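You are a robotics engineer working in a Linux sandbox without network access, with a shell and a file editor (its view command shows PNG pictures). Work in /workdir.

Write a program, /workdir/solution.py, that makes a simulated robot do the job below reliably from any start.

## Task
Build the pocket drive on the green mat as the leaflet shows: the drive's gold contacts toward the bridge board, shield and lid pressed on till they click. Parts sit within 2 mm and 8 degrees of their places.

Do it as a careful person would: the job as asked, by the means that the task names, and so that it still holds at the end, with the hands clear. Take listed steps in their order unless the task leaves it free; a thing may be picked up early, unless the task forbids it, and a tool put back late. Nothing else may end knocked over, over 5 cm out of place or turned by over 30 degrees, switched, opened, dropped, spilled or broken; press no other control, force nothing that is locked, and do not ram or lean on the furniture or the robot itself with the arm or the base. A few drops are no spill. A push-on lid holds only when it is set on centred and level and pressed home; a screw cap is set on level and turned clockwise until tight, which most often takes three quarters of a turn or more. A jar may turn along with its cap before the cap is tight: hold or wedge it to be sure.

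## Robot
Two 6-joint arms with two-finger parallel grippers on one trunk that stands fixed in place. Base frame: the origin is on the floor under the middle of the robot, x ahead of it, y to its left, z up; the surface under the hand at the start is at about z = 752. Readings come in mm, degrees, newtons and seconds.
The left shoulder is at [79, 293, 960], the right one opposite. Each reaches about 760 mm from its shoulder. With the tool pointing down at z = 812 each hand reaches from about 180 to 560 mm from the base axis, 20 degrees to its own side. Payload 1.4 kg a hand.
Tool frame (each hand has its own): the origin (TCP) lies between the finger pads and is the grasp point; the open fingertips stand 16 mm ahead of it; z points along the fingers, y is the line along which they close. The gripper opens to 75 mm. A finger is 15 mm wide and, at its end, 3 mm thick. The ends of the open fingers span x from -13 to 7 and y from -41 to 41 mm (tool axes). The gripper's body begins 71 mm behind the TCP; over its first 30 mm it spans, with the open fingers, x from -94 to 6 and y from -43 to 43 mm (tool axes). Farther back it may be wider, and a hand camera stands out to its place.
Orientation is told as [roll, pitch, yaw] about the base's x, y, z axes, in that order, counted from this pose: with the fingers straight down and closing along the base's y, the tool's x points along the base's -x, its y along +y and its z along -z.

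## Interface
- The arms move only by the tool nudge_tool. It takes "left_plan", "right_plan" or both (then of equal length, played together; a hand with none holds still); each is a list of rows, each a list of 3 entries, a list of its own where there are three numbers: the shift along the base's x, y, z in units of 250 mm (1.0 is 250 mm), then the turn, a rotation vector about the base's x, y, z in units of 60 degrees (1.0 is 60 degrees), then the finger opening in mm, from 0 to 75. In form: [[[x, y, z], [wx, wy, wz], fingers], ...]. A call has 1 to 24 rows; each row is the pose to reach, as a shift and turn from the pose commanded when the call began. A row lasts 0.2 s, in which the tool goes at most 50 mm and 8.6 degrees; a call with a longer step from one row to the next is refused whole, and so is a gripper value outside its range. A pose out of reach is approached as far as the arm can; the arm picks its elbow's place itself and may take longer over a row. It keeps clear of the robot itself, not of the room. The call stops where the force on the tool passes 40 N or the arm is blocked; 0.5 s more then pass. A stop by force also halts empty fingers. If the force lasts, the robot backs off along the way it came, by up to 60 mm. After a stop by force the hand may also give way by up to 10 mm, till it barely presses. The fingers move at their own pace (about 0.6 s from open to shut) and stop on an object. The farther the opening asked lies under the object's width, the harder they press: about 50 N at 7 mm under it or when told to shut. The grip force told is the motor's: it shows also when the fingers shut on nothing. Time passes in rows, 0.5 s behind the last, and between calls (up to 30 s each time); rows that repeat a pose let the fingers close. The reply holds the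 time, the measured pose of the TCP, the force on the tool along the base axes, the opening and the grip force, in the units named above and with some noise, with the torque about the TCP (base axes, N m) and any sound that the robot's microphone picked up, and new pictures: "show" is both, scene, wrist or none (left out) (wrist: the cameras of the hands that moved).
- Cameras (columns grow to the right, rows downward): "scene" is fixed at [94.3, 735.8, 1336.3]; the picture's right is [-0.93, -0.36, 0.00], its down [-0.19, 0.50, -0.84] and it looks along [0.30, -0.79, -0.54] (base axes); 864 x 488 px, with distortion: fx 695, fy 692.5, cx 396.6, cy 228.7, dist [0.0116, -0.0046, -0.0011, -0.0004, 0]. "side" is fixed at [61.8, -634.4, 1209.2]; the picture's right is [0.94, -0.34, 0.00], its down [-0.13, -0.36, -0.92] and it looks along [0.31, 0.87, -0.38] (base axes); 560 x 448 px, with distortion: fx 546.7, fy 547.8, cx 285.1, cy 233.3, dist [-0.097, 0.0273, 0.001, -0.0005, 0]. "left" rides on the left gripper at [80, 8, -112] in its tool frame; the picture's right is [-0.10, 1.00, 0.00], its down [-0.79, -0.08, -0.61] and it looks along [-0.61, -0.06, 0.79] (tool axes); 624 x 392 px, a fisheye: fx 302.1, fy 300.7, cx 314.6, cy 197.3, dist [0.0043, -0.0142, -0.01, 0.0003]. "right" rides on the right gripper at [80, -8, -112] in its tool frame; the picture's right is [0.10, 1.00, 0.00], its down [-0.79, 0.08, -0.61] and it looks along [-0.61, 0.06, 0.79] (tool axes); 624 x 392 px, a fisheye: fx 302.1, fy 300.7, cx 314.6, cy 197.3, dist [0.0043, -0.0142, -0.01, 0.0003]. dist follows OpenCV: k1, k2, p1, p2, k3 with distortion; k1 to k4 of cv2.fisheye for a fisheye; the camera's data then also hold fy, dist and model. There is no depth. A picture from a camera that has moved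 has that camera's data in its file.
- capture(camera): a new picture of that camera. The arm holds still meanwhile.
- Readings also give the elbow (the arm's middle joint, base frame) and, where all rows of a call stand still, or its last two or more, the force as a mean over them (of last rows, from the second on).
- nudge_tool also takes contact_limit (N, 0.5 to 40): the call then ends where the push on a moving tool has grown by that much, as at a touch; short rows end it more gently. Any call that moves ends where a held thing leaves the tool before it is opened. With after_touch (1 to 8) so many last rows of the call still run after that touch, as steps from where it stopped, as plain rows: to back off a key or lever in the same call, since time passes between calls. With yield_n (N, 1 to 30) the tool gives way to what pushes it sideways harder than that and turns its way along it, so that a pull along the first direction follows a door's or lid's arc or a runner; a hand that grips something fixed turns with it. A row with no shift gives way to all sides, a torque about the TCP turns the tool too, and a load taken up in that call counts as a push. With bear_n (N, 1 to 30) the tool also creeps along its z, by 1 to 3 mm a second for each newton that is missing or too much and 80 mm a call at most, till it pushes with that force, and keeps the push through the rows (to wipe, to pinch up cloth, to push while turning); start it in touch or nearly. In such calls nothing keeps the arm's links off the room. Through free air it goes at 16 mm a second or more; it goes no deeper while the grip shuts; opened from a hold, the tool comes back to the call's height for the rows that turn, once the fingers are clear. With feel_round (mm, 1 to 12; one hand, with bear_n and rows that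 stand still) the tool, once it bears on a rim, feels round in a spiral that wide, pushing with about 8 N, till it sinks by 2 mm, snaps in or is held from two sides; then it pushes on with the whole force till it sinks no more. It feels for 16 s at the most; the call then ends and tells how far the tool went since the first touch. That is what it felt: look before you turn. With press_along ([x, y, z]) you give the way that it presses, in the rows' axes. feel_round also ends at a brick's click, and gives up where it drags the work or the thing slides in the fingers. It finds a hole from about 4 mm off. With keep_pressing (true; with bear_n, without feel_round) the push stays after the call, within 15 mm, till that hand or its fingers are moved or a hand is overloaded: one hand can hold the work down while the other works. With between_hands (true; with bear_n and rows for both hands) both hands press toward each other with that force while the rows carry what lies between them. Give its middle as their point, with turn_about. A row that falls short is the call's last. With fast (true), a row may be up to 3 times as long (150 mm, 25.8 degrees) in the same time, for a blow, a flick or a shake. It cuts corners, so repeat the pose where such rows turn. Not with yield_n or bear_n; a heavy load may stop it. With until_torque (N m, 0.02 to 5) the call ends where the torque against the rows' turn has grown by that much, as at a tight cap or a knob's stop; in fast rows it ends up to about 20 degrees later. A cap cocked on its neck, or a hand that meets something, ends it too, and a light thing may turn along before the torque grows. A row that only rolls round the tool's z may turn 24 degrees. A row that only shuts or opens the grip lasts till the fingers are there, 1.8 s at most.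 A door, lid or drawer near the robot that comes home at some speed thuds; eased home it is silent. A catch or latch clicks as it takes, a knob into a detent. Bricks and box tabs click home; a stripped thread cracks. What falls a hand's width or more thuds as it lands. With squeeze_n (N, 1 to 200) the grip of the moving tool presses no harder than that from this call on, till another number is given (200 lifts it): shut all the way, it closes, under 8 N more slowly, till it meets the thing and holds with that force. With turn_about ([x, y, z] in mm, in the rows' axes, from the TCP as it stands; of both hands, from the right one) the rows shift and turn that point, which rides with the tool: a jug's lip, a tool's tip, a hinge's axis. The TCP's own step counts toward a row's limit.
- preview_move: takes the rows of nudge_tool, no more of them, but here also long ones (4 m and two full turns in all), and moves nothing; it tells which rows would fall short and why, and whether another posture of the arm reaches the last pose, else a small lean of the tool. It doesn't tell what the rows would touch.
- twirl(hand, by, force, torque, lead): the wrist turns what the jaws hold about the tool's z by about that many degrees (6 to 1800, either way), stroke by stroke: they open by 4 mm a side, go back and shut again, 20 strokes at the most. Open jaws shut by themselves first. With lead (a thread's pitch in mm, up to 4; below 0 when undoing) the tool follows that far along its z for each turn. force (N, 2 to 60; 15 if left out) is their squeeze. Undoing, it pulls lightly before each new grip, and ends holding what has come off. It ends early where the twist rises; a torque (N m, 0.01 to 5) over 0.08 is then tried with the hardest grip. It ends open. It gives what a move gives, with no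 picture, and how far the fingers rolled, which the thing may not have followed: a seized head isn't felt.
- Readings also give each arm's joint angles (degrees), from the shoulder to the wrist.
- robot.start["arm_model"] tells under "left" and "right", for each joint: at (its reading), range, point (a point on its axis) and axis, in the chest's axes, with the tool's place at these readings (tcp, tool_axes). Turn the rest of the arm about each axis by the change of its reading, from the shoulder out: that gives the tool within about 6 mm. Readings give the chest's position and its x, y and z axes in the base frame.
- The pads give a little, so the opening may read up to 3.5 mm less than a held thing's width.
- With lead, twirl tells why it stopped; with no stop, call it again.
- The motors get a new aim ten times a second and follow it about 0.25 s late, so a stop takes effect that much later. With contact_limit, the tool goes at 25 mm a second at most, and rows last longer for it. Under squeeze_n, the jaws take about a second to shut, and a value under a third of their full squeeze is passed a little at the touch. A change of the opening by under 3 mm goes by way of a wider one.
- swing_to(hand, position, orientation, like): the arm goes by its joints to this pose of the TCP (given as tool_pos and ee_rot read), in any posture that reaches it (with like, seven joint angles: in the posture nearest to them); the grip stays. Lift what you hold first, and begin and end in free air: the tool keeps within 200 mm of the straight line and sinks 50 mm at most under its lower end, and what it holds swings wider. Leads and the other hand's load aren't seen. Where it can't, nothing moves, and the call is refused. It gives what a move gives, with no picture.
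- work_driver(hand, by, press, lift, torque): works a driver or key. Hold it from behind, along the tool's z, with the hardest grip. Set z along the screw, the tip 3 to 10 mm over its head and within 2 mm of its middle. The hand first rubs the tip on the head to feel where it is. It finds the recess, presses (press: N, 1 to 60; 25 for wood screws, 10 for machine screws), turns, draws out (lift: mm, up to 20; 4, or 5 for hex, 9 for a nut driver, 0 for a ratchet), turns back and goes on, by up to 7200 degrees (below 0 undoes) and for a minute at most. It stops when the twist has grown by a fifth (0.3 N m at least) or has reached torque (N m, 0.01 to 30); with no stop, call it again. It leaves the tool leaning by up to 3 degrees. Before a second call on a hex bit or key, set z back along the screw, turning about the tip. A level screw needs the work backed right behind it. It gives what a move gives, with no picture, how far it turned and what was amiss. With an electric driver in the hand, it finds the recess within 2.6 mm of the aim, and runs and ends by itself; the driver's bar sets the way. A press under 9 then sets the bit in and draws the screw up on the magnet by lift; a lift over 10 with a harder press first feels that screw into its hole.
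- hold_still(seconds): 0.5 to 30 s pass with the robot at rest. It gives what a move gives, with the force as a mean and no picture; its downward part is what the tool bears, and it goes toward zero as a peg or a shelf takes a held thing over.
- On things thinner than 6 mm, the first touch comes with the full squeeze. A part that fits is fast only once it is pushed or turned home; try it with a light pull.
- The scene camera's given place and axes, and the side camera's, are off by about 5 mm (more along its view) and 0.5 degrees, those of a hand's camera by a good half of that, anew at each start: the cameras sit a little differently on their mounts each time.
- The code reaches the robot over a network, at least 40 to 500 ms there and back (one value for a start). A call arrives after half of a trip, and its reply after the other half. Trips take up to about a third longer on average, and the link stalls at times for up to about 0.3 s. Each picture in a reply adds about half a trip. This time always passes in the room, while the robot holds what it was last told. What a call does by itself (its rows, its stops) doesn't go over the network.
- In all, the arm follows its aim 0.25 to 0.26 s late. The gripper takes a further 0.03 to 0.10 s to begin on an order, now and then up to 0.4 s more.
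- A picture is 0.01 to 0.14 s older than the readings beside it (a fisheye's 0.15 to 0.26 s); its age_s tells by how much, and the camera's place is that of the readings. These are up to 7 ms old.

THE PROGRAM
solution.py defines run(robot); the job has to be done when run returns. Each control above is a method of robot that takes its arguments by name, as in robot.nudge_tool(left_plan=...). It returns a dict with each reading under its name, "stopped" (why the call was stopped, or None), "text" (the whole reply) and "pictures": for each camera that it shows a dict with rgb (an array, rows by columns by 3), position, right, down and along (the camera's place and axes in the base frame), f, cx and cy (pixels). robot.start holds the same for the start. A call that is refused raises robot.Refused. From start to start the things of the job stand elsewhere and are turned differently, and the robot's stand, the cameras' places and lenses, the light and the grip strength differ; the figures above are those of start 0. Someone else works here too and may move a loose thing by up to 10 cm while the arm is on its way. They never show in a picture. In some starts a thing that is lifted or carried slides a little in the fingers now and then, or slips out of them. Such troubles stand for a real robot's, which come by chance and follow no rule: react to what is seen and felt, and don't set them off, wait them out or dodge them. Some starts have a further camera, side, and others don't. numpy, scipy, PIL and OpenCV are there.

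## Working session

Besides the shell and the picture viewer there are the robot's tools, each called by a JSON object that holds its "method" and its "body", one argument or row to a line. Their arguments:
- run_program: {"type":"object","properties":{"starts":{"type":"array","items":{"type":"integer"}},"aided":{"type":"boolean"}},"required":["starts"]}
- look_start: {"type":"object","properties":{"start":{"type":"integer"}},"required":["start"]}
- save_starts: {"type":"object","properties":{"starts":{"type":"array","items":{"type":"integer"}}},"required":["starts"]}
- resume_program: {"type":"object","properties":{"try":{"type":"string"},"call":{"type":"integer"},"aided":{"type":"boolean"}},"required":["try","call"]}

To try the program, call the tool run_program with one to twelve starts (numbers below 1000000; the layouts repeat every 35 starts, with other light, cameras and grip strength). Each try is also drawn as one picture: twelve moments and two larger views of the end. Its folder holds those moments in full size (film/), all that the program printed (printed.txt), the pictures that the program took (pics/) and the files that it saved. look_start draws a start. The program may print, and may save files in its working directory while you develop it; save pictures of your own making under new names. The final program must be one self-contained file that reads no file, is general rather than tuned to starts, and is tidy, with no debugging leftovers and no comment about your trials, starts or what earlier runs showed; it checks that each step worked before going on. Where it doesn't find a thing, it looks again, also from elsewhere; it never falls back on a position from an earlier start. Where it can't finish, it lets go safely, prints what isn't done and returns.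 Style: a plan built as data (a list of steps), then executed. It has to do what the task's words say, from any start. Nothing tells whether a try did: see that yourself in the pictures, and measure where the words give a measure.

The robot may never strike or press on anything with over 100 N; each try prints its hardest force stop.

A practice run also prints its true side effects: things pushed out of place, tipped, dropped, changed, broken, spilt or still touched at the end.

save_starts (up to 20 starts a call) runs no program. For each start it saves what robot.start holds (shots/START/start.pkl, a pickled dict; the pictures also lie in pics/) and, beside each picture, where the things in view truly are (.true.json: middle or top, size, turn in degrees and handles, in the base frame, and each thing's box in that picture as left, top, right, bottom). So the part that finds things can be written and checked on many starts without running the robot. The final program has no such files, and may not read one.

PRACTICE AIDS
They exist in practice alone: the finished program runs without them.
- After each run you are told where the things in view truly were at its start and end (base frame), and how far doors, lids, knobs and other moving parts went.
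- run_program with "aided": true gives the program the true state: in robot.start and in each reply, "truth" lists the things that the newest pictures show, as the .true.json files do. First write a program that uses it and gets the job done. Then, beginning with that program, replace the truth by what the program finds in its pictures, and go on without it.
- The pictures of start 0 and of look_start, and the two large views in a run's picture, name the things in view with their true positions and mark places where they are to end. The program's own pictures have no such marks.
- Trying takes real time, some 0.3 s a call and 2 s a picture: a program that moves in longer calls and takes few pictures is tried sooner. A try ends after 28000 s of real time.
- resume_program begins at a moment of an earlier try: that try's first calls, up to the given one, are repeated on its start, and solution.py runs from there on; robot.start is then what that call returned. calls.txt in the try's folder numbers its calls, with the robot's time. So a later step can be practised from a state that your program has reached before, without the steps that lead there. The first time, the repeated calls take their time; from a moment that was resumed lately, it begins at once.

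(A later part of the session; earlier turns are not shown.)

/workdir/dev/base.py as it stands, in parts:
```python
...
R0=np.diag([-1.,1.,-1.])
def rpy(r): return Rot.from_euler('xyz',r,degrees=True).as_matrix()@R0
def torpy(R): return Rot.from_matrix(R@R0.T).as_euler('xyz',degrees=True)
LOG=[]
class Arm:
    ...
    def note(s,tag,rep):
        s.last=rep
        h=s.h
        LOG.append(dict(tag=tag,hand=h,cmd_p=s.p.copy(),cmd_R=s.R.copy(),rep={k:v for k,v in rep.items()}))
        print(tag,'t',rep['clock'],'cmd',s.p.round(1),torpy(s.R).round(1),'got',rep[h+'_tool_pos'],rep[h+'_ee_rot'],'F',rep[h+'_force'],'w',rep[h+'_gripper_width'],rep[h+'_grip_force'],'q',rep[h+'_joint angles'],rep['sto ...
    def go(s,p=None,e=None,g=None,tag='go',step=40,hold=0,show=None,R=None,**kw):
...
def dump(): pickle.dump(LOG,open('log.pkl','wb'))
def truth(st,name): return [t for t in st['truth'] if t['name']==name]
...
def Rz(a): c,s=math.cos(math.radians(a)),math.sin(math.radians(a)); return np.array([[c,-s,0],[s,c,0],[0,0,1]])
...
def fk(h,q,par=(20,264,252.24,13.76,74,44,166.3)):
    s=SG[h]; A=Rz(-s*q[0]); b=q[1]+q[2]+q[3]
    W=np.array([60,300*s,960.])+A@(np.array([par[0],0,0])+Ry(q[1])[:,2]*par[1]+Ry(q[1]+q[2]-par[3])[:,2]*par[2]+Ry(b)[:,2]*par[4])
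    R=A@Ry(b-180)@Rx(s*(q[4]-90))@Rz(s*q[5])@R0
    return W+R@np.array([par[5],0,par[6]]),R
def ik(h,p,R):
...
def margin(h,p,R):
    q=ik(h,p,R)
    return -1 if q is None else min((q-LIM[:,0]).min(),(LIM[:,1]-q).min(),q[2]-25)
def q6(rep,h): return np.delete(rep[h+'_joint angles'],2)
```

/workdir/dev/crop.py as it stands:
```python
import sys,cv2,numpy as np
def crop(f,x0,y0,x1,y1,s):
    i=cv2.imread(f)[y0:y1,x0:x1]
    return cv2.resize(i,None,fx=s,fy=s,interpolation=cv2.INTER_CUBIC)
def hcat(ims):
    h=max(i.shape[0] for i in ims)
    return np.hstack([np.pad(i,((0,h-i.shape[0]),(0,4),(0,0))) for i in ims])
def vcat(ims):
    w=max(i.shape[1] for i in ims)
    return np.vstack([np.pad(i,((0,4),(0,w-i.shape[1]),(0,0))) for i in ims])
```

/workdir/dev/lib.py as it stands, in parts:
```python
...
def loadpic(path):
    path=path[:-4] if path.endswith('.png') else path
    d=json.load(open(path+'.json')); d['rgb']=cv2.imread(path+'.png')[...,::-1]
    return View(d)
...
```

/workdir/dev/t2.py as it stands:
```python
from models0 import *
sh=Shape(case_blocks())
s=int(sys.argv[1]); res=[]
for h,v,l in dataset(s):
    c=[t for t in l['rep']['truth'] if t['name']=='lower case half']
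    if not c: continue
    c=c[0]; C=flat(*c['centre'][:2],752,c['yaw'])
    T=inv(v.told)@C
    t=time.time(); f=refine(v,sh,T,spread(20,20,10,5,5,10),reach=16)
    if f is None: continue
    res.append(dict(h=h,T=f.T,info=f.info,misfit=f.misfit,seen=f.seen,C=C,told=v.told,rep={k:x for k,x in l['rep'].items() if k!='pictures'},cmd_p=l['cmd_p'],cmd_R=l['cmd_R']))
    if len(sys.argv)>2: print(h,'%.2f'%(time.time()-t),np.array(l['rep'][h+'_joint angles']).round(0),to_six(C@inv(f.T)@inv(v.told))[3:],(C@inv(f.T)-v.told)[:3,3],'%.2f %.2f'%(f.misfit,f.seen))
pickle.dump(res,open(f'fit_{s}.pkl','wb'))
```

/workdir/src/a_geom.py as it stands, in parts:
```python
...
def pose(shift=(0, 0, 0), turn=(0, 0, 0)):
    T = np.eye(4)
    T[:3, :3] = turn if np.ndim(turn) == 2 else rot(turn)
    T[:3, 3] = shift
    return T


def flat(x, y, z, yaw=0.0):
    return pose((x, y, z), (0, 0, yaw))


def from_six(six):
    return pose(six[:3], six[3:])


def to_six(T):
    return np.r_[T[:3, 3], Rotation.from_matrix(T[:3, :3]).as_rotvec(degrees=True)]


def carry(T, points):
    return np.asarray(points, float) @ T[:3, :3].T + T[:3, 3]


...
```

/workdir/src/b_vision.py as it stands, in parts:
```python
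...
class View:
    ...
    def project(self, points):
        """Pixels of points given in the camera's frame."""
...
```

```bash
cd /workdir/dev; python3 t2.py 19 & python3 t2.py 31; wait; cat > t4.py <<'E'
from lib import *
from base import fk,ik,rpy,q6,SG
from scipy.optimize import least_squares
def tau(h,q):
    # gravity torque per joint (N m) from rough masses
    def U(q):
        s=SG[h]; z1=264*np.cos(np.radians(q[1])); z2=z1+252*np.cos(np.radians(q[1]+q[2]-13.76)); p,R=fk(h,q)
        g=(p+R@[-35,0,-110])[2]-960
        return 9.81e-3*(1.3*z1/2+1.0*(z1+z2)/2+0.4*z2+1.0*g)
    return np.array([(U(q+d*.01)-U(q-d*.01))/np.radians(.02) for d in np.eye(6)])
def load(s,h):
    R=[r for r in pickle.load(open(f'fit_{s}.pkl','rb')) if r['h']==h]
    for r in R:
        r['q']=ik(h,r['rep'][h+'_tool_pos'],rpy(r['rep'][h+'_ee_rot']))
        Tt=pose(r['rep'][h+'_tool_pos'],rpy(r['rep'][h+'_ee_rot'])); r['mount']=inv(Tt)@r['told']
        qc=ik(h,r['cmd_p'],r['cmd_R']); r['lag']=qc-r['q']; r['tau']=tau(h,r['q'])
    M=from_six(np.mean([to_six(r['mount']) for r in R],0))
    for r in R:
        Tt=r['told']@inv(M); r['q']=ik(h,Tt[:3,3],Tt[:3,:3])
    R=[r for r in R if r['seen']>.8 and r['misfit']<.42 and np.allclose(r['C'],R[-1]['C'])]
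    return R,M
if __name__=='__main__':
  for mode in sys.argv[1:]:
    print(mode)
    for s in (0,14,19,31):
      for h in ('right','left'):
        R,M=load(s,h)
        def errs(x):
            o=[]
            for r in R:
                q=r['q']+x[:6]
                if 'c' in mode: q=q-x[15:21]*r['tau']
                if 'b' in mode: q=q-x[21:27]*np.clip(r['lag']/.1,-1,1)
                p,Rr=fk(h,q); cam=pose(p,Rr)@M@from_six(x[6:12])
                o.append(to_six(inv(r['T'])@inv(cam)@r['C']@flat(x[12],x[13],0,x[14])))
            return np.array(o)
        sig=np.array([.3,.3,.3,.2,.2,.15])
        def f(x): return np.r_[(errs(x)/sig).ravel(),x/np.r_[[3]*6,[3]*3,[.4]*3,.3,.3,.3,[1,.3,.3,2,2,2],[1]*6]]
        x=least_squares(f,np.zeros(27),loss='soft_l1').x; e=errs(x)
        print(s,h[0],len(R),'mad',1.48*np.median(abs(e),0),'off',x[:6],'mnt',x[6:12],*(['c',x[16:21]] if 'c' in mode else []),*(['b',x[21:27]] if 'b' in mode else []))
E
python3 t4.py o c cb
```

```text
o
0 r 26 mad [0.9  0.6  0.66 0.24 0.21 0.2 ] off [-0.43 -0.07  0.76 -3.31 -1.26 -1.16] mnt [ 3.79 -1.21 -4.11  0.29  0.18 -0.01]
0 l 25 mad [0.45 0.69 0.59 0.27 0.31 0.19] off [ 0.46  0.05  0.87 -1.52  0.84 -0.27] mnt [-2.73  1.75 -1.79 -0.06 -0.06  0.06]
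14 r 11 mad [0.44 1.03 0.38 0.23 0.27 0.16] off [-0.14  0.71  0.13  0.13 -0.03 -2.96] mnt [-1.43 -0.51 -6.13  0.1  -0.09 -0.05]
14 l 10 mad [0.8  1.09 0.52 0.11 0.3  0.13] off [-1.    0.47  0.81  5.23  0.67  0.09] mnt [ 1.59 -1.76 -0.01 -0.12  0.03 -0.05]
19 r 26 mad [1.13 0.44 0.34 0.27 0.19 0.2 ] off [ 0.05  0.09  0.77 -1.13  0.95  2.07] mnt [-0.44  0.28 -4.6  -0.02 -0.19 -0.07]
19 l 25 mad [0.53 0.86 0.68 0.16 0.16 0.11] off [-0.86  0.19  1.06 -0.11 -0.25  1.44] mnt [-1.72  1.56 -1.64 -0.28 -0.06 -0.  ]
31 r 26 mad [0.32 0.86 0.75 0.36 0.36 0.15] off [ 0.94  0.16  1.35 -2.26  2.5  -2.25] mnt [ 0.45  2.24 -7.59  0.14  0.05 -0.02]
31 l 20 mad [0.75 0.65 0.65 0.48 0.3  0.15] off [ 1.11 -1.29  2.82 -4.66  1.04  1.  ] mnt [-2.59  0.75  5.21 -0.11  0.31  0.35]
c
0 r 26 mad [0.91 0.54 0.5  0.28 0.23 0.2 ] off [-0.03 -3.1   2.09 -3.31 -1.26 -1.32] mnt [ 3.96 -4.1  -0.68  0.32  0.17 -0.02] c [0.16 0.02 0.52 2.12 0.31]
0 l 25 mad [0.56 0.76 0.64 0.23 0.32 0.19] off [ 0.47  0.    0.71 -1.37  0.85 -0.18] mnt [-2.68  1.32 -1.3  -0.08 -0.05  0.06] c [ 0.01 -0.    0.41 -0.22  0.48]
14 r 11 mad [0.4  0.71 0.19 0.21 0.35 0.17] off [-0.07  0.79  1.68  0.2   0.02 -3.15] mnt [-2.13 -0.78 -5.58  0.07 -0.08 -0.02] c [-0.01 -0.35  1.36 -1.35  0.12]
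14 l 10 mad [1.44 0.56 0.86 0.26 0.29 0.06] off [-2.62  7.27 -5.31  6.61  0.8   0.5 ] mnt [ 2.52 -0.73 -1.73 -0.31 -0.26 -0.38] c [-0.39  0.31  0.29 -4.81  0.38]
19 r 26 mad [1.34 0.39 0.46 0.29 0.19 0.2 ] off [ 0.1  -0.99  0.9  -1.18  0.97  1.91] mnt [-0.41 -0.82 -3.46  0.02 -0.15 -0.05] c [ 0.05  0.1   0.13  2.08 -0.36]
19 l 25 mad [0.53 1.29 0.7  0.16 0.25 0.11] off [-0.75  1.22  0.87  0.48 -0.24  1.31] mnt [-1.86  1.32 -1.22 -0.3  -0.07 -0.  ] c [-0.04 -0.22  0.9  -0.79  0.73]
31 r 26 mad [0.36 0.66 0.54 0.35 0.31 0.15] off [ 0.97  0.05  0.98 -2.04  2.51 -1.96] mnt [ 0.32  1.93 -7.42  0.08  0.01 -0.04] c [ 0.03  0.02  0.41 -1.37 -0.21]
31 l 20 mad [0.72 0.51 0.51 0.3  0.29 0.17] off [ 1.17 -3.04  1.98 -4.24  0.97  0.92] mnt [-2.38 -1.31  7.47 -0.12  0.3   0.33] c [ 0.14  0.22  0.69  2.22 -0.13]
cb
0 r 26 mad [0.72 0.43 0.44 0.27 0.2  0.15] off [-0.07 -3.51  2.28 -3.26 -1.27 -1.46] mnt [ 4.05 -4.16 -0.37  0.31  0.19 -0.01] c [ 0.2  -0.02  0.37  2.06  0.16] b [0.09 0.06 0.03 0.06 0.08 0.06]
0 l 25 mad [0.49 0.39 0.59 0.26 0.34 0.1 ] off [ 0.4  -0.09  0.63 -1.38  0.81 -0.26] mnt [-2.72  1.18 -1.22 -0.08 -0.05  0.07] c [ 0.01  0.03  0.38 -0.13  0.16] b [ 0.12  0.02  0.    0.04 -0.02  0.04]
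14 r 11 mad [0.22 0.83 0.3  0.11 0.31 0.12] off [ 0.07  1.8   0.97  0.35  0.01 -3.35] mnt [-0.98  0.84 -7.36  0.09 -0.07 -0.05] c [-0.04 -0.35  0.52 -0.66  0.26] b [ 0.35 -0.01  0.05  0.11  0.17  0.08]
14 l 10 mad [1.01 0.22 0.45 0.29 0.36 0.09] off [-2.65  7.43 -6.43  6.54  0.83  0.61] mnt [ 2.22 -0.19 -1.82 -0.23 -0.24 -0.34] c [-0.41  0.57 -0.01 -4.13  0.45] b [-0.1   0.06  0.17  0.13 -0.15 -0.  ]
19 r 26 mad [1.05 0.35 0.4  0.3  0.17 0.16] off [ 0.05 -1.12  0.99 -1.1   0.95  1.71] mnt [-0.36 -1.07 -3.33 -0.02 -0.13 -0.04] c [ 0.07  0.07  0.13  0.85 -0.53] b [0.09 0.04 0.02 0.04 0.12 0.07]
19 l 25 mad [0.38 0.73 0.49 0.21 0.26 0.1 ] off [-0.78  1.34  0.23  0.44 -0.25  1.41] mnt [-1.79  1.85 -1.61 -0.33 -0.06 -0.  ] c [-0.04 -0.1   0.78 -1.22  0.6 ] b [0.08 0.06 0.04 0.05 0.06 0.02]
31 r 26 mad [0.32 0.66 0.6  0.3  0.38 0.13] off [ 1.    0.19  1.04 -1.96  2.51 -1.9 ] mnt [ 0.16  1.71 -7.21  0.07 -0.01 -0.05] c [ 0.01 -0.    0.5  -1.24  0.06] b [ 0.01  0.04 -0.01  0.02 -0.01  0.04]
31 l 20 mad [0.43 0.43 0.49 0.24 0.36 0.09] off [ 1.21 -3.06  2.14 -4.21  0.96  0.9 ] mnt [-2.31 -1.43  7.84 -0.06  0.34  0.36] c [ 0.13  0.18  0.52  2.5  -0.42] b [ 0.08  0.02 -0.02  0.01  0.1   0.05]
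```

```bash
cd /workdir
sed -i 's/^        print(tag,.t.,rep/        if 0: print(tag,"t",rep/' dev/base.py
cat > dev/e3.py <<'E'
def path_ok(a,p,R):
    w=Rot.from_matrix(R@a.R.T).as_rotvec()
    return all(margin(a.h,a.p+(p-a.p)*t,Rot.from_rotvec(w*t).as_matrix()@a.R)>3 for t in np.linspace(0,1,12))
def run(robot):
    rng=np.random.default_rng(1)
    L=Arm(robot,'left'); R=Arm(robot,'right')
    LOG.append(dict(tag='start',rep=robot.start))
    r=robot.preview_move(right_plan=[[[0.1,0,0],[0,0,0],75]]); print({k:v for k,v in r.items() if k!='truth'})
    r=robot.preview_move(right_plan=[[[1.5,0,0],[0,0,0],75]]); print(r['text'])
    L.go([300,380,965]); R.go([300,-380,965])
    case=np.array(truth(robot.start,'lower case half')[0]['centre'])
    for a in (R,L):
        a.go([330,SG[a.h]*150,900],[0,0,0])
        a.go([330,30,820],[0,0,0])
        for g in (75,55,35,20,10,0):
            a.go(g=g,hold=4,tag='fing',show='wrist')
        a.go(g=75,hold=4)
        if a is R:
            for ax in range(3):
                for sg,n in ((1,12),(-1,16),(1,4)):
                    for i in range(n): a.go(a.p+np.eye(3)[ax]*.4*sg,tag='step%d'%ax)
        names=['ribbed case lid','blue corner bumper'] if a is R else ['green bridge board','small bare drive']
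        for name in names:
            c=np.array(min(truth(robot.start,name),key=lambda t:np.hypot(t['centre'][0]-380,t['centre'][1]))['centre']); n=0
            a.go([a.p[0],a.p[1],850])
            yaws=np.linspace(-80,130,8)*-SG[a.h]
            for yaw in yaws:
              for k in range(200):
                e=[rng.uniform(-12,12),rng.uniform(-25,10),yaw*(1-k/400)]
                Rr=Rz(e[2])@rpy([e[0],e[1],0])
                z=c[2]+36
                d=Rr@np.array([-0.4,rng.uniform(-.1,.1),1]); cam=Rr@np.array([80,0,-112])
                h=z+cam[2]-c[2]
                p=c-d/-d[2]*h-cam; p[2]=z
                if not path_ok(a,p,Rr): continue
                a.go(p,R=Rr,tag=name,hold=2,show='wrist'); break
        a.go([330,SG[a.h]*150,900],[0,0,0],step=30)
        a.go([330,SG[a.h]*380,965],[0,0,0])
    dump()
E
cat dev/base.py dev/e3.py > solution.py
```

```text
(no output)
```

{"method": "run_program", "body": {
  "starts": [7,15,32],
  "aided": true
}}

```text
start 7: the program ran to its end; ended at 268 s after 160 calls; force stops 0; side effects: none; picture: runs/006_start7/film.png
truly, at the start (base frame, mm): lower case half middle [472.0, -128.0, 758.0], turned 99.0 degrees; blue corner bumper middle [447.0, 24.0, 758.0], turned -99.0 degrees; blue corner bumper middle [209.0, 173.0, 758.0], turned 138.0 degrees; blue corner bumper middle [266.0, 103.0, 758.0], turned 68.0 degrees; blue corner bumper middle [404.0, 79.0, 758.0], turned 19.0 degrees; green bridge board middle [365.0, 184.0, 770.0], turned -89.0 degrees; small bare drive middle [435.0, 186.0, 770.0], turned -89.0 degrees; brass chip shield middle [315.0, 183.0, 769.0], turned -89.0 degrees; ribbed case lid middle [342.0, -86.0, 758.0], turned 47.0 degrees; donor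 board middle [265.0, -285.0, 770.0], turned -90.0 degrees; board rest middle [265.0, -285.0, 759.0], turned -90.0 degrees; parts board middle [385.0, 185.0, 761.0], turned -89.0 degrees; burnt board middle [450.0, -280.0, 756.0], turned -90.0 degrees; head stack middle [275.0, 373.0, 773.0], turned -90.0 degrees; brass thumb screw middle [240.0, -430.0, 773.0], turned -90.0 degrees; screw rest middle [240.0, -430.0, 759.0], turned -90.0 degrees
truly, at the end (base frame, mm): lower case half middle [472.0, -128.0, 758.0], turned 99.0 degrees; blue corner bumper middle [447.0, 24.0, 758.0], turned -99.0 degrees; blue corner bumper middle [209.0, 173.0, 758.0], turned 138.0 degrees; blue corner bumper middle [266.0, 103.0, 758.0], turned 68.0 degrees; blue corner bumper middle [404.0, 79.0, 758.0], turned 19.0 degrees; green bridge board middle [365.0, 184.0, 770.0], turned -89.0 degrees; small bare drive middle [435.0, 186.0, 770.0], turned -89.0 degrees; brass chip shield middle [315.0, 183.0, 769.0], turned -89.0 degrees; ribbed case lid middle [342.0, -86.0, 758.0], turned 47.0 degrees; head stack middle [275.0, 373.0, 773.0], turned -90.0 degrees; brass thumb screw middle [240.0, -430.0, 773.0], turned -90.0 degrees; blue magnet yoke middle [275.0, 436.0, 769.0], turned -90.0 degrees; parts board middle [275.0, 420.0, 764.0], turned -90.0 degrees; donor board middle [265.0, -285.0, 770.0], turned -90.0 degrees; silver magnet yoke middle [275.0, 478.0, 771.0], turned -90.0 degrees; screw rest middle [240.0, -430.0, 759.0], turned -90.0 degrees
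{'stopped': None, 'text': 'every row is in reach', 'every row is in reach': '', 'pictures': {}}
right hand would fall short: row 1 (row 1: joint 4 at its end (1 is at the shoulder); short by 281.0 mm and 0.0 degrees; no clear posture reaches the last pose from here)

start 15: the program ran to its end; ended at 207 s after 160 calls; force stops 0; side effects: none; picture: runs/006_start15/film.png
truly, at the start (base frame, mm): lower case half middle [487.0, 14.0, 758.0], turned 104.0 degrees; blue corner bumper middle [270.0, 39.0, 758.0], turned -175.0 degrees; blue corner bumper middle [367.0, -133.0, 758.0], turned 95.0 degrees; blue corner bumper middle [307.0, 65.0, 758.0], turned -120.0 degrees; blue corner bumper middle [255.0, 85.0, 758.0], turned 145.0 degrees; green bridge board middle [415.0, 193.0, 770.0], turned -90.0 degrees; small bare drive middle [485.0, 193.0, 770.0], turned -90.0 degrees; brass chip shield middle [365.0, 193.0, 769.0], turned -90.0 degrees; ribbed case lid middle [310.0, -32.0, 758.0], turned -165.0 degrees; parts board middle [435.0, 193.0, 761.0], turned -90.0 degrees; head stack middle [325.0, 373.0, 773.0], turned -90.0 degrees; donor board middle [315.0, -285.0, 770.0], turned -90.0 degrees; board rest middle [315.0, -285.0, 759.0], turned -90.0 degrees; parts board middle [325.0, 420.0, 764.0], turned -90.0 degrees; blue magnet yoke middle [325.0, 436.0, 769.0], turned -90.0 degrees; burnt board middle [500.0, -280.0, 756.0], turned -90.0 degrees
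truly, at the end (base frame, mm): lower case half middle [487.0, 14.0, 758.0], turned 104.0 degrees; blue corner bumper middle [270.0, 39.0, 758.0], turned -175.0 degrees; blue corner bumper middle [367.0, -133.0, 758.0], turned 95.0 degrees; blue corner bumper middle [307.0, 65.0, 758.0], turned -120.0 degrees; blue corner bumper middle [255.0, 85.0, 758.0], turned 145.0 degrees; green bridge board middle [415.0, 193.0, 770.0], turned -90.0 degrees; small bare drive middle [485.0, 193.0, 770.0], turned -90.0 degrees; brass chip shield middle [365.0, 193.0, 769.0], turned -90.0 degrees; ribbed case lid middle [310.0, -32.0, 758.0], turned -165.0 degrees; head stack middle [325.0, 373.0, 773.0], turned -90.0 degrees; brass thumb screw middle [290.0, -430.0, 773.0], turned -90.0 degrees; blue magnet yoke middle [325.0, 436.0, 769.0], turned -90.0 degrees; parts board middle [325.0, 420.0, 764.0], turned -90.0 degrees; donor board middle [315.0, -285.0, 770.0], turned -90.0 degrees; screw rest middle [290.0, -430.0, 759.0], turned -90.0 degrees; silver magnet yoke middle [325.0, 478.0, 771.0], turned -90.0 degrees
{'stopped': None, 'text': 'every row is in reach', 'every row is in reach': '', 'pictures': {}}
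right hand would fall short: row 1 (row 1: joint 4 at its end (1 is at the shoulder); short by 264.0 mm and 0.0 degrees; no clear posture reaches the last pose from here)

start 32: the program ran to its end; ended at 254 s after 160 calls; force stops 0; side effects: none; picture: runs/006_start32/film.png
truly, at the start (base frame, mm): lower case half middle [466.0, 57.0, 758.0], turned 179.0 degrees; blue corner bumper middle [336.0, -46.0, 758.0], turned -150.0 degrees; blue corner bumper middle [302.0, -113.0, 758.0], turned -112.0 degrees; blue corner bumper middle [244.0, -58.0, 758.0], turned -54.0 degrees; blue corner bumper middle [450.0, -25.0, 758.0], turned 67.0 degrees; green bridge board middle [378.0, 201.0, 770.0], turned -87.0 degrees; small bare drive middle [448.0, 205.0, 770.0], turned -87.0 degrees; brass chip shield middle [328.0, 199.0, 769.0], turned -87.0 degrees; ribbed case lid middle [497.0, -115.0, 758.0], turned -140.0 degrees; parts board middle [398.0, 203.0, 761.0], turned -87.0 degrees; donor board middle [315.0, -285.0, 770.0], turned -90.0 degrees; board rest middle [315.0, -285.0, 759.0], turned -90.0 degrees; head stack middle [325.0, 373.0, 773.0], turned -90.0 degrees; burnt board middle [500.0, -280.0, 756.0], turned -90.0 degrees; parts board middle [325.0, 420.0, 764.0], turned -90.0 degrees; brass thumb screw middle [290.0, -430.0, 773.0], turned -90.0 degrees
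truly, at the end (base frame, mm): lower case half middle [466.0, 57.0, 758.0], turned 179.0 degrees; blue corner bumper middle [336.0, -46.0, 758.0], turned -150.0 degrees; blue corner bumper middle [242.0, -181.0, 758.0], turned -79.0 degrees; blue corner bumper middle [244.0, -58.0, 758.0], turned -54.0 degrees; blue corner bumper middle [450.0, -25.0, 758.0], turned 67.0 degrees; green bridge board middle [378.0, 201.0, 770.0], turned -87.0 degrees; small bare drive middle [448.0, 205.0, 770.0], turned -87.0 degrees; brass chip shield middle [328.0, 199.0, 769.0], turned -87.0 degrees; ribbed case lid middle [497.0, -115.0, 758.0], turned -140.0 degrees; head stack middle [325.0, 373.0, 773.0], turned -90.0 degrees; brass thumb screw middle [290.0, -430.0, 773.0], turned -90.0 degrees; blue magnet yoke middle [325.0, 436.0, 769.0], turned -90.0 degrees; parts board middle [325.0, 420.0, 764.0], turned -90.0 degrees; silver magnet yoke middle [325.0, 478.0, 771.0], turned -90.0 degrees; donor board middle [315.0, -285.0, 770.0], turned -90.0 degrees; screw rest middle [290.0, -430.0, 759.0], turned -90.0 degrees
{'stopped': None, 'text': 'every row is in reach', 'every row is in reach': '', 'pictures': {}}
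right hand would fall short: row 1 (row 1: joint 4 at its end (1 is at the shoulder); short by 336.0 mm and 0.0 degrees; no clear posture reaches the last pose from here)
```

```bash
cd /workdir/dev; cat > t5.py <<'E'
from lib import *
from base import fk,ik,rpy,q6,SG
log=pickle.load(open('../runs/006_start15/log.pkl','rb'))
h='right'
for l in log:
    if l['tag'] in('step0','step2'):
        r=l['rep']; q=ik(h,r[h+'_tool_pos'],rpy(r[h+'_ee_rot'])); qc=ik(h,l['cmd_p'],l['cmd_R'])
        print(l['tag'][-1],'%.1f'%r['clock'],l['cmd_p'],np.array(r[h+'_tool_pos']),qc-q6(r,h),r[h+'_force'])
E
python3 t5.py | awk 'NR<=32 || NR%2==0'
```

```text
0 21.7 [330.4  30.  820. ] [329.6  30.  820.5] [-0.01  0.31 -0.47  0.26  0.2  -0.01] [-2.0, -2.4, 0.5]
0 22.5 [330.8  30.  820. ] [330.9  30.1 820.5] [ 0.05  0.27 -0.29  0.32  0.2   0.05] [-2.1, -1.8, 0.0]
0 23.3 [331.2  30.  820. ] [330.9  30.1 820.5] [ 0.11  0.34 -0.41  0.37  0.2   0.01] [-1.8, -1.9, 0.3]
0 24.2 [331.6  30.  820. ] [331.6  30.7 821.1] [-0.02  0.21 -0.13  0.13  0.2  -0.02] [-1.7, -2.1, 0.4]
0 25.0 [332.  30. 820.] [332.   30.4 820.9] [ 0.04  0.27 -0.25  0.18  0.2  -0.06] [-2.9, -1.2, 0.5]
0 25.8 [332.4  30.  820. ] [332.   30.1 820.9] [ 0.11  0.34 -0.37  0.23  0.2  -0.09] [-2.1, -2.2, 0.3]
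0 26.6 [332.8  30.  820. ] [332.   30.1 820.9] [ 0.07  0.41 -0.49  0.29  0.2  -0.13] [-1.5, -2.0, 0.2]
0 27.4 [333.2  30.  820. ] [333.8  29.8 820.8] [ 0.13  0.27 -0.22  0.24  0.2  -0.07] [-3.4, -2.7, 0.6]
0 28.2 [333.6  30.  820. ] [333.8  29.9 820.8] [ 0.1   0.34 -0.34  0.3   0.2  -0.1 ] [-2.6, -2.2, 0.1]
0 29.1 [334.  30. 820.] [333.8  29.9 820.8] [ 0.06  0.41 -0.46  0.35  0.2  -0.14] [-3.4, -2.4, 0.9]
0 29.9 [334.4  30.  820. ] [335.   31.  820.8] [ 0.02  0.07  0.02  0.11  0.2  -0.18] [-2.4, -1.7, -0.2]
0 30.8 [334.8  30.  820. ] [335.7  29.9 821. ] [ 0.19  0.14 -0.1   0.06  0.2  -0.11] [-2.2, -2.7, 0.1]
0 31.6 [334.4  30.  820. ] [335.3  30.4 820.9] [ 0.12  0.07  0.02  0.01  0.2  -0.08] [-0.7, -1.0, 1.0]
0 32.4 [334.  30. 820.] [335.3  30.4 820.9] [ 0.16  0.01  0.14 -0.05  0.2  -0.04] [-1.5, -0.3, 0.5]
0 33.4 [333.6  30.  820. ] [334.5  30.1 820.4] [ 0.2   0.04  0.06 -0.    0.2  -0.  ] [1.6, 2.0, 0.9]
0 34.2 [333.2  30.  820. ] [333.1  29.4 820. ] [ 0.13 -0.03  0.08 -0.16  0.2   0.03] [1.1, 1.8, 0.0]
0 35.0 [332.8  30.  820. ] [333.1  29.4 820. ] [ 0.17 -0.09  0.21 -0.21  0.2   0.07] [1.6, 1.0, -1.1]
0 35.8 [332.4  30.  820. ] [333.1  29.4 820. ] [ 0.21 -0.16  0.33 -0.27  0.2   0.11] [2.6, 1.4, -0.1]
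0 36.7 [332.  30. 820.] [330.7  28.7 818.7] [ 0.04 -0.03 -0.35  0.08  0.1   0.04] [0.9, 0.5, -0.2]
0 37.5 [331.6  30.  820. ] [330.8  28.9 818.8] [ 0.08 -0.09 -0.13  0.03  0.1   0.08] [0.3, -0.6, -0.7]
0 38.3 [331.2  30.  820. ] [330.7  29.1 818.9] [ 0.11 -0.16 -0.01 -0.03  0.1   0.11] [-0.2, 0.6, 0.0]
0 39.1 [330.8  30.  820. ] [329.7  29.1 818.8] [ 0.05 -0.13 -0.09  0.02  0.1   0.15] [1.7, 2.7, -0.7]
0 40.0 [330.4  30.  820. ] [329.7  29.1 818.8] [ 0.09 -0.19 -0.07 -0.04  0.1   0.19] [1.7, 2.1, -1.1]
0 40.8 [330.  30. 820.] [328.8  29.4 818.6] [-0.08 -0.16 -0.15  0.01  0.1   0.12] [1.3, 2.7, -1.0]
0 41.6 [329.6  30.  820. ] [328.7  29.4 818.6] [-0.04 -0.22 -0.03 -0.04  0.1   0.16] [1.8, 1.8, -0.3]
0 42.5 [329.2  30.  820. ] [328.7  29.4 818.6] [-0.   -0.19  0.09 -0.1   0.1   0.2 ] [1.2, 1.4, -1.2]
0 43.3 [328.8  30.  820. ] [328.7  29.4 818.6] [ 0.03 -0.25  0.2  -0.15  0.1   0.23] [1.8, 1.4, -0.6]
0 44.1 [328.4  30.  820. ] [327.6  28.5 818.6] [ 0.07 -0.12 -0.18 -0.    0.1   0.27] [2.0, 1.2, 0.6]
0 44.9 [328.8  30.  820. ] [327.6  28.5 818.6] [ 0.03 -0.05 -0.4   0.05  0.1   0.23] [2.2, 2.4, -0.7]
0 45.7 [329.2  30.  820. ] [328.6  29.1 819.5] [-0.    0.01 -0.21  0.    0.1   0.2 ] [0.2, -0.1, -0.9]
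0 46.6 [329.6  30.  820. ] [328.6  29.1 819.5] [-0.04  0.08 -0.33  0.06  0.1   0.16] [0.1, -0.3, -0.3]
0 47.4 [330.  30. 820.] [329.9  30.  820.4] [ 0.02  0.14 -0.15  0.11  0.1   0.12] [0.6, 1.1, -0.6]
2 75.5 [330.   30.  820.8] [329.5  30.4 820.8] [-0.08  0.08 -0.23  0.25  0.1  -0.08] [-0.3, -0.9, -0.8]
2 77.1 [330.   30.  821.6] [329.6  30.2 821.1] [ 0.02  0.12 -0.31  0.39  0.1  -0.08] [1.3, 0.5, -0.5]
2 78.8 [330.   30.  822.4] [329.5  30.2 821.1] [ 0.02  0.06 -0.39  0.53  0.1  -0.08] [0.6, 1.0, 0.1]
2 80.4 [330.   30.  823.2] [329.8  30.4 822.6] [ 0.02 -0.   -0.18  0.28  0.1  -0.08] [-0.8, -0.5, -1.4]
2 82.1 [330.  30. 824.] [329.9  30.5 822.6] [ 0.02 -0.06 -0.26  0.42  0.1  -0.08] [-0.4, -0.4, 0.1]
2 83.8 [330.   30.  824.8] [329.7  30.1 823.1] [ 0.02 -0.02 -0.34  0.46  0.1  -0.08] [1.4, 1.4, -0.6]
2 85.4 [330.  30. 824.] [329.4  30.5 822.9] [-0.08 -0.06 -0.26  0.32  0.1  -0.08] [0.5, 0.2, 0.5]
2 87.1 [330.   30.  823.2] [329.1  29.8 822. ] [ 0.02 -0.   -0.38  0.28  0.1  -0.08] [-0.6, 0.2, 1.5]
2 88.7 [330.   30.  822.4] [329.1  30.2 822. ] [-0.08  0.16 -0.29  0.13  0.1  -0.08] [1.2, 1.9, 0.2]
2 90.4 [330.   30.  821.6] [329.1  30.  821.8] [-0.08  0.12 -0.21 -0.01  0.1  -0.08] [-0.1, -0.9, -0.6]
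2 92.0 [330.   30.  820.8] [329.4  30.2 821.5] [-0.08  0.18 -0.13 -0.05  0.1  -0.08] [-0.7, 0.8, 0.4]
2 93.7 [330.  30. 820.] [329.1  29.8 821.1] [-0.08  0.24 -0.25  0.01  0.1  -0.08] [1.1, 0.4, 0.0]
2 95.3 [330.   30.  819.2] [329.3  29.9 820.9] [ 0.02  0.2  -0.07 -0.13  0.1  -0.08] [-1.4, -1.1, 0.7]
2 97.0 [330.   30.  818.4] [329.   30.2 819.8] [-0.08  0.27 -0.19  0.03  0.1  -0.08] [-0.3, 0.4, 1.5]
2 98.6 [330.   30.  819.2] [329.4  30.4 819.7] [-0.08  0.2  -0.17  0.07  0.1  -0.08] [-2.2, -2.6, 0.2]
2 100.2 [330.  30. 820.] [329.6  30.2 820.3] [ 0.02  0.14 -0.15  0.21  0.1  -0.08] [0.8, 1.1, 0.5]
```

```bash
cd /workdir/dev; cat >> models0.py <<'E'
def tagged(run):
    d=f'/workdir/runs/{run}'
    log=pickle.load(open(d+'/log.pkl','rb'))
    out=[]
    for h in ('right','left'):
        fs=sorted(glob.glob(f'{d}/pics/*_{h}.png'))[1:]
        ls=[l for l in log if l['tag']!='start' and l['hand']==h and h in l['rep'].get('pictures',{})]
        assert len(fs)==len(ls),(len(fs),len(ls))
        out+=[(h,loadpic(f),l) for f,l in zip(fs,ls)]
    return out
E
cat > t6.py <<'E'
from models0 import *
D=tagged('006_start15')
F=[(h,v,l) for h,v,l in D if l['tag']=='fing']
g=lambda v:cv2.resize((255*(v.rgb[135:330,200:430,::-1]/255.)**.55).astype(np.uint8),None,fx=2.4,fy=2.4,interpolation=cv2.INTER_CUBIC)
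print([l['rep'][h+'_gripper_width'] for h,v,l in F])
cv2.imwrite('../view/s1.png',vcat([hcat([g(F[i][1]) for i in (0,4,5)]),hcat([g(F[i][1]) for i in (6,10,11)])]))
rows=[]
for name,r in (('green bridge board',62),('blue corner bumper',31)):
    ims=[]
    for run in ('006_start15','006_start32'):
      for h,v,l in tagged(run):
        if l['tag']!=name: continue
        c=min([t for t in l['rep']['truth'] if t['name']==name],key=lambda t:np.hypot(t['centre'][0]-380,t['centre'][1]))['centre']
        u=v.project(carry(inv(v.told),c))
        if r==31:
            b=v.rgb.astype(int); m=(b[...,2]-b[...,1]>20); ys,xs=np.nonzero(m); k=np.hypot(xs-u[0],ys-u[1])<45
            u=np.array([xs[k].mean(),ys[k].mean()])
        ims.append(cv2.resize(cv2.getRectSubPix(np.ascontiguousarray(v.rgb[...,::-1]),(2*r,2*r),tuple(map(float,u))),(420,420) if r>40 else (210,210),interpolation=cv2.INTER_CUBIC))
    rows+=[hcat(ims[0:8:2]),hcat(ims[9:16:2])] if r>40 else [hcat(ims[:8]),hcat(ims[8:])]
cv2.imwrite('../view/s2.png',vcat(rows))
E
python3 t6.py
```

```text
[75.0, 54.9, 35.1, 20.0, 10.0, 0.0, 75.2, 55.1, 34.7, 19.9, 9.9, 0.0]
```

View /workdir/view/s1.png

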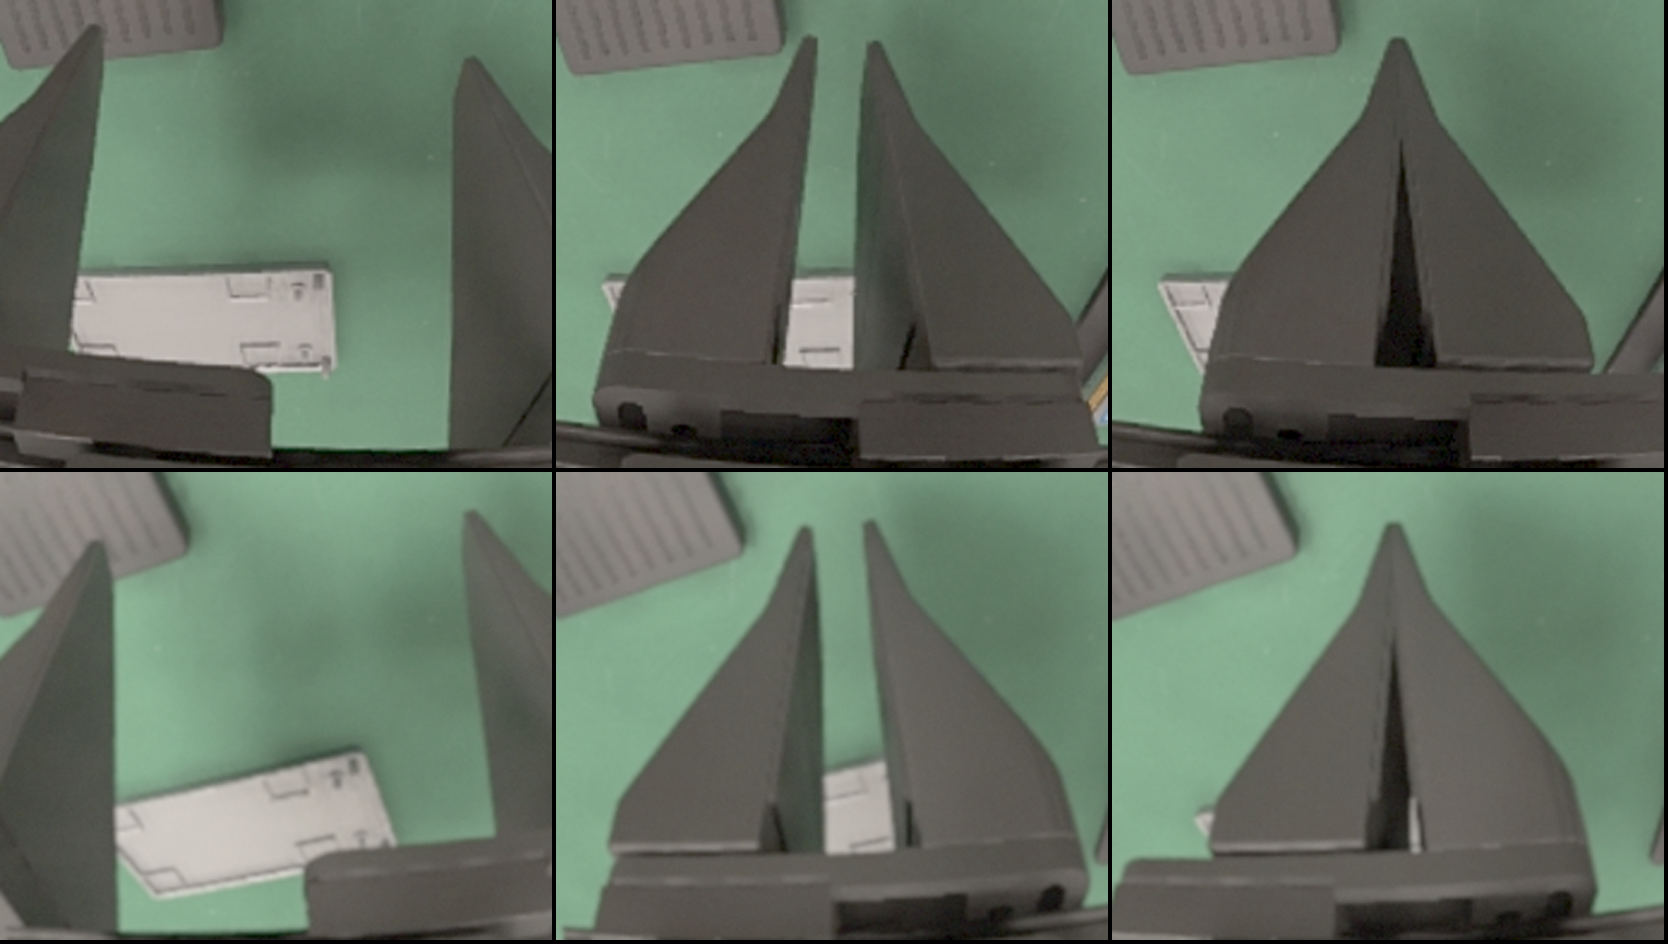

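View /workdir/view/s2.png

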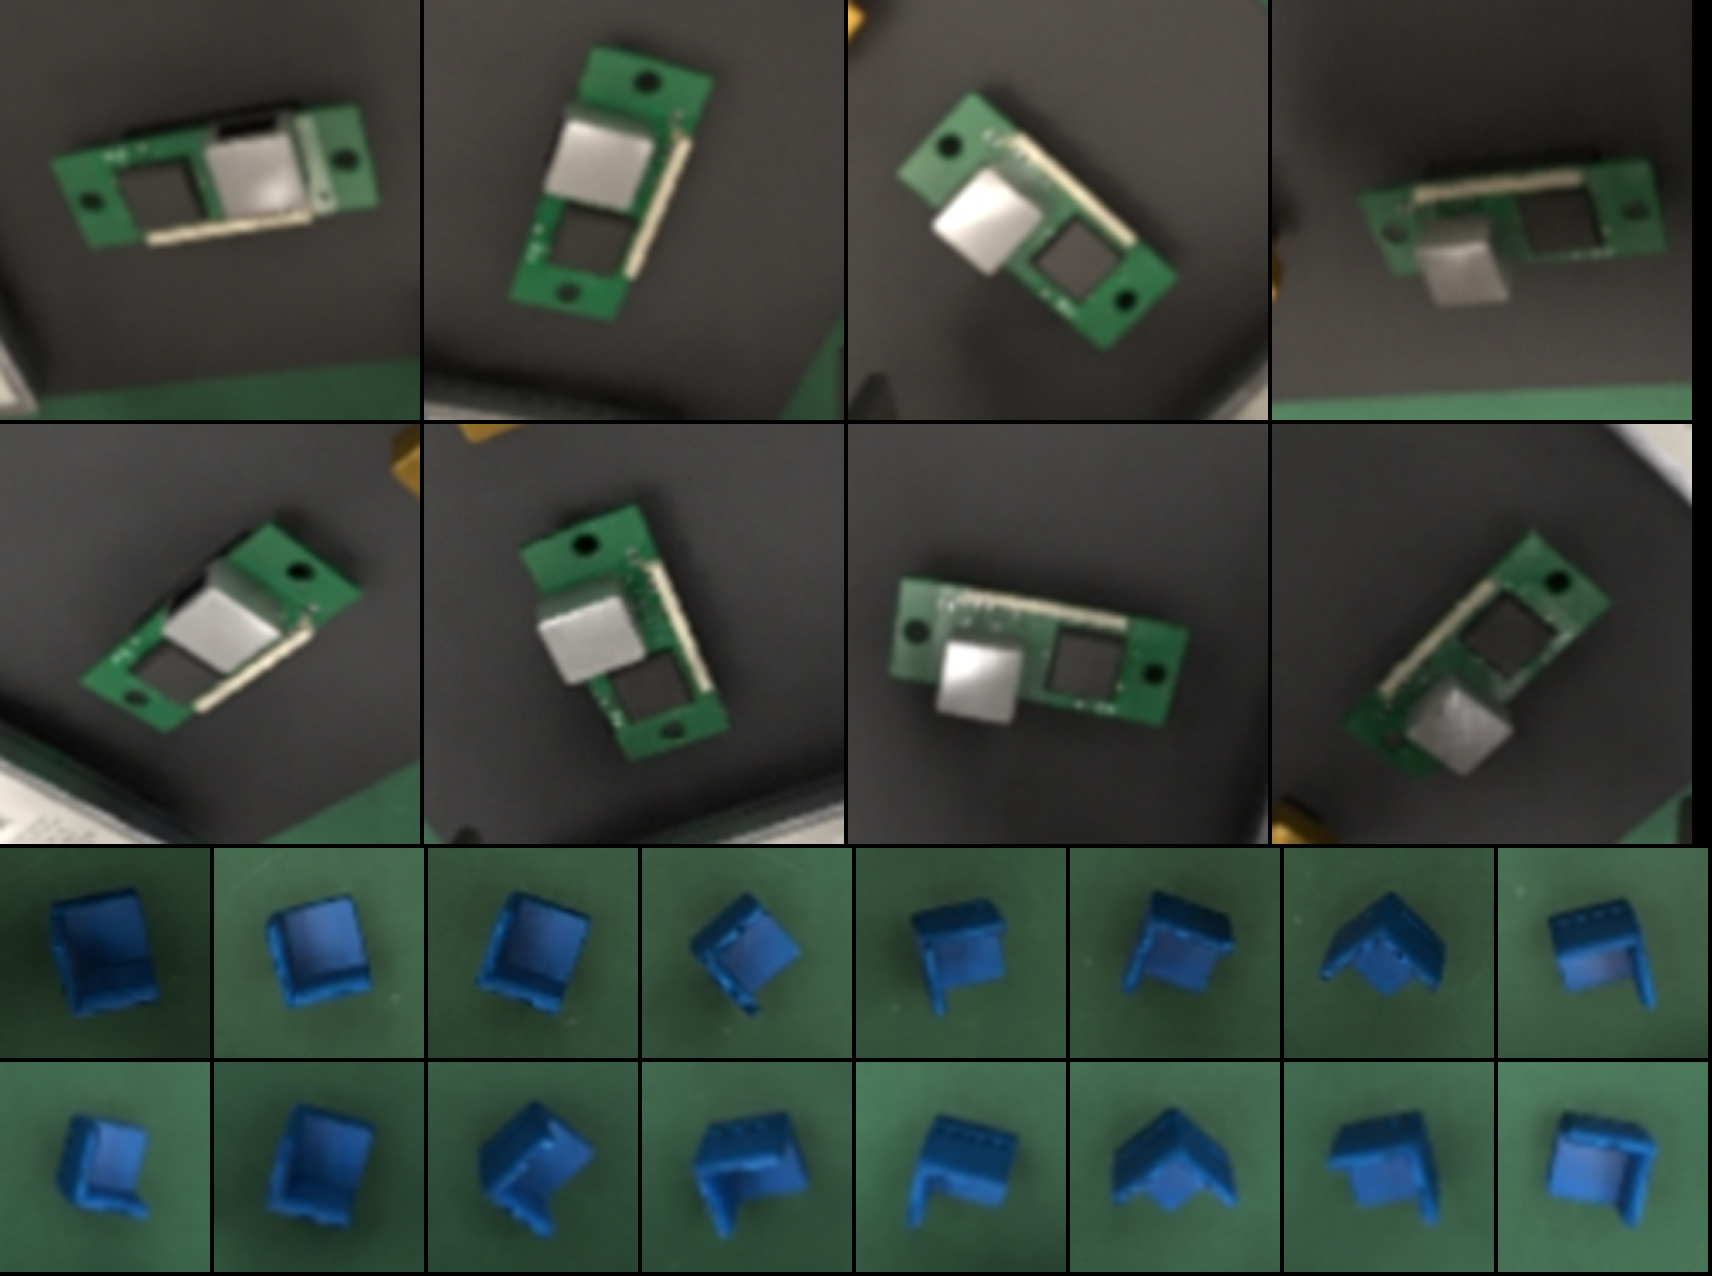

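```bash
cd /workdir; cat >> dev/base.py <<'E'
CAMP={'left':np.array([80,8,-112.]),'right':np.array([80,-8,-112.])}
def spheres(h,p,R):
    loc=[(0,0,5,14),(-8,0,-20,25),(-20,0,-50,42),(-15,0,-85,48),(-70,0,-85,48),(-44,0,-130,40),(-44,0,-170,45),(80,CAMP[h][1],-118,24),(50,0,-128,12),(20,0,-138,12)]
    return np.array([np.r_[p+R@l[:3],l[3]] for l in loc])
def gap(A,B): return (np.linalg.norm(A[:,None,:3]-B[None,:,:3],axis=2)-A[:,None,3]-B[None,:,3]).min()
def show_pose(H,V,d,point,dist,rng,extra=None,near=None):
    """d: direction from the point to the camera in the holder's tool frame"""
    from scipy.optimize import minimize
    d=np.array(d,float); d/=np.linalg.norm(d); best=None
    def build(x):
        ph,Rh=fk(H,x[:6]); P=ph+Rh@point
        ray=np.array([-0.25+x[7]*.01,x[8]*.01,1.]); ray/=np.linalg.norm(ray)
        want=-Rh@d
        Rv=Rot.from_rotvec(want*np.radians(x[6])).as_matrix()@Rot.align_vectors([want],[R0@ray])[0].as_matrix()@R0
        return ph,Rh,P-Rv@(CAMP[V]+ray*dist),Rv
    def cost(x):
        ph,Rh,pv,Rv=build(x); A=spheres(H,ph,Rh); B=spheres(V,pv,Rv)
        if extra is not None: A=np.vstack([A,[np.r_[ph+Rh@e[:3],e[3]] for e in extra]])
        m=min(margin(H,ph,Rh),margin(V,pv,Rv))
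        c=max(0,10-m)*5+max(0,10-gap(A,B))*3
        for S in (A,B): c+=max(0,830-(S[:,2]-S[:,3]).min())+max(0,230-(S[:,0]-S[:,3]).min())+max(0,(S[:,0]+S[:,3]).max()-600)
        c+=(x[7]**2+x[8]**2/4)/200+(Rh[2,2]+1)+(Rv[2,2]+1)
        return c
    for k in range(6):
        xs=[np.r_[rng.uniform(0,50),rng.uniform(-10,50),rng.uniform(50,130),rng.uniform(-60,70),rng.uniform(20,160),rng.uniform(-110,110),rng.uniform(-180,180),0,0] for _ in range(150)]
        r=minimize(cost,min(xs,key=cost),method='Nelder-Mead',options=dict(maxfev=700,adaptive=True))
        if best is None or r.fun<best.fun: best=r
        if best.fun<2.5: break
    return best.fun,build(best.x)
def swing(a,p,R):
    rep=a.r.swing_to(hand=a.h,position=list(map(float,p)),orientation=list(map(float,torpy(R))))
    a.p=np.array(p,float); a.R=R; a.note('swing',rep)
def present(Ha,Va,poses,tag):
    for ph,Rh,pv,Rv in poses:
        try:
            swing(Va,[300,SG[Va.h]*330,980],R0)
            swing(Ha,ph,Rh)
            cam=pv+Rv@CAMP[Va.h]; away=cam-ph; away=away/np.linalg.norm(away)*30+[0,SG[Va.h]*40,0]
            swing(Va,pv+away,Rv); rep=Va.go(pv,hold=3,tag=tag,show='wrist')
            if 'reach' in rep['text']: print(tag,'short')
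            Va.go(pv+away)
        except Ha.r.Refused as e: print(tag,'refused',str(e)[:100])
E
cd dev; cat > mk1.py <<'E'
from base import *
rng=np.random.default_rng(0); P={}
for name,d in dict(side=(0,1,0),back=(-1,0,0.25),front=(1,0,0.1),under=(0.3,0.3,1),ob1=(.7,.7,-.2),ob2=(.7,-.7,-.2),ob3=(-.6,.7,0),und2=(0.5,-0.5,.7),top=(1,0,-0.9)).items():
    c,p=show_pose('left','right',d,np.array([0,0,12.]),65,rng); print(name,round(c,1),p[0].round(),torpy(p[1]).round(),p[2].round(),torpy(p[3]).round()); P[name]=p
pickle.dump(P,open('show_small.pkl','wb'))
E
python3 mk1.py; cd ..; cat > dev/e4.py <<'E'
def run(robot):
    L=Arm(robot,'left'); R=Arm(robot,'right')
    LOG.append(dict(tag='start',rep=robot.start))
    P=pickle.load(open('/workdir/dev/show_small.pkl','rb'))
    L.go(g=14,hold=4)
    for k in ('side','front','under','back'): present(L,R,[P[k]],k)
    dump()
E
cat dev/base.py dev/e4.py > solution.py
```

```text
side 1.6 [422. 299. 923.] [-29. -18. 111.] [487. 265. 951.] [116.  -8. -67.]
back 0.7 [463.  29. 886.] [-16. -48. -72.] [401.  68. 856.] [-49. -13. 166.]
front 1.0 [394. 185. 901.] [-59.  20.  73.] [436. 249. 923.] [ 44. -48.  34.]
under 1.9 [ 479.  104. 1300.] [  79.   -5. -164.] [ 428.  129. 1249.] [-100.   50. -164.]
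ob1 1.4 [420. 291. 894.] [-53.  20.  98.] [472. 329. 944.] [ 85. -60. -16.]
ob2 0.6 [411. -83. 897.] [-59.  22.  31.] [477. -63. 849.] [20. -1.  5.]
ob3 0.6 [346. -20. 965.] [  31.  -14. -145.] [402.  28. 930.] [58.  5.  9.]
und2 1.5 [ 363.  137. 1044.] [-64.  -6.  15.] [ 433.  173. 1043.] [84. -1. -2.]
top 2.6 [374. 142. 919.] [-23.  35.  86.] [423. 107. 849.] [ 22.  20. -61.]
```

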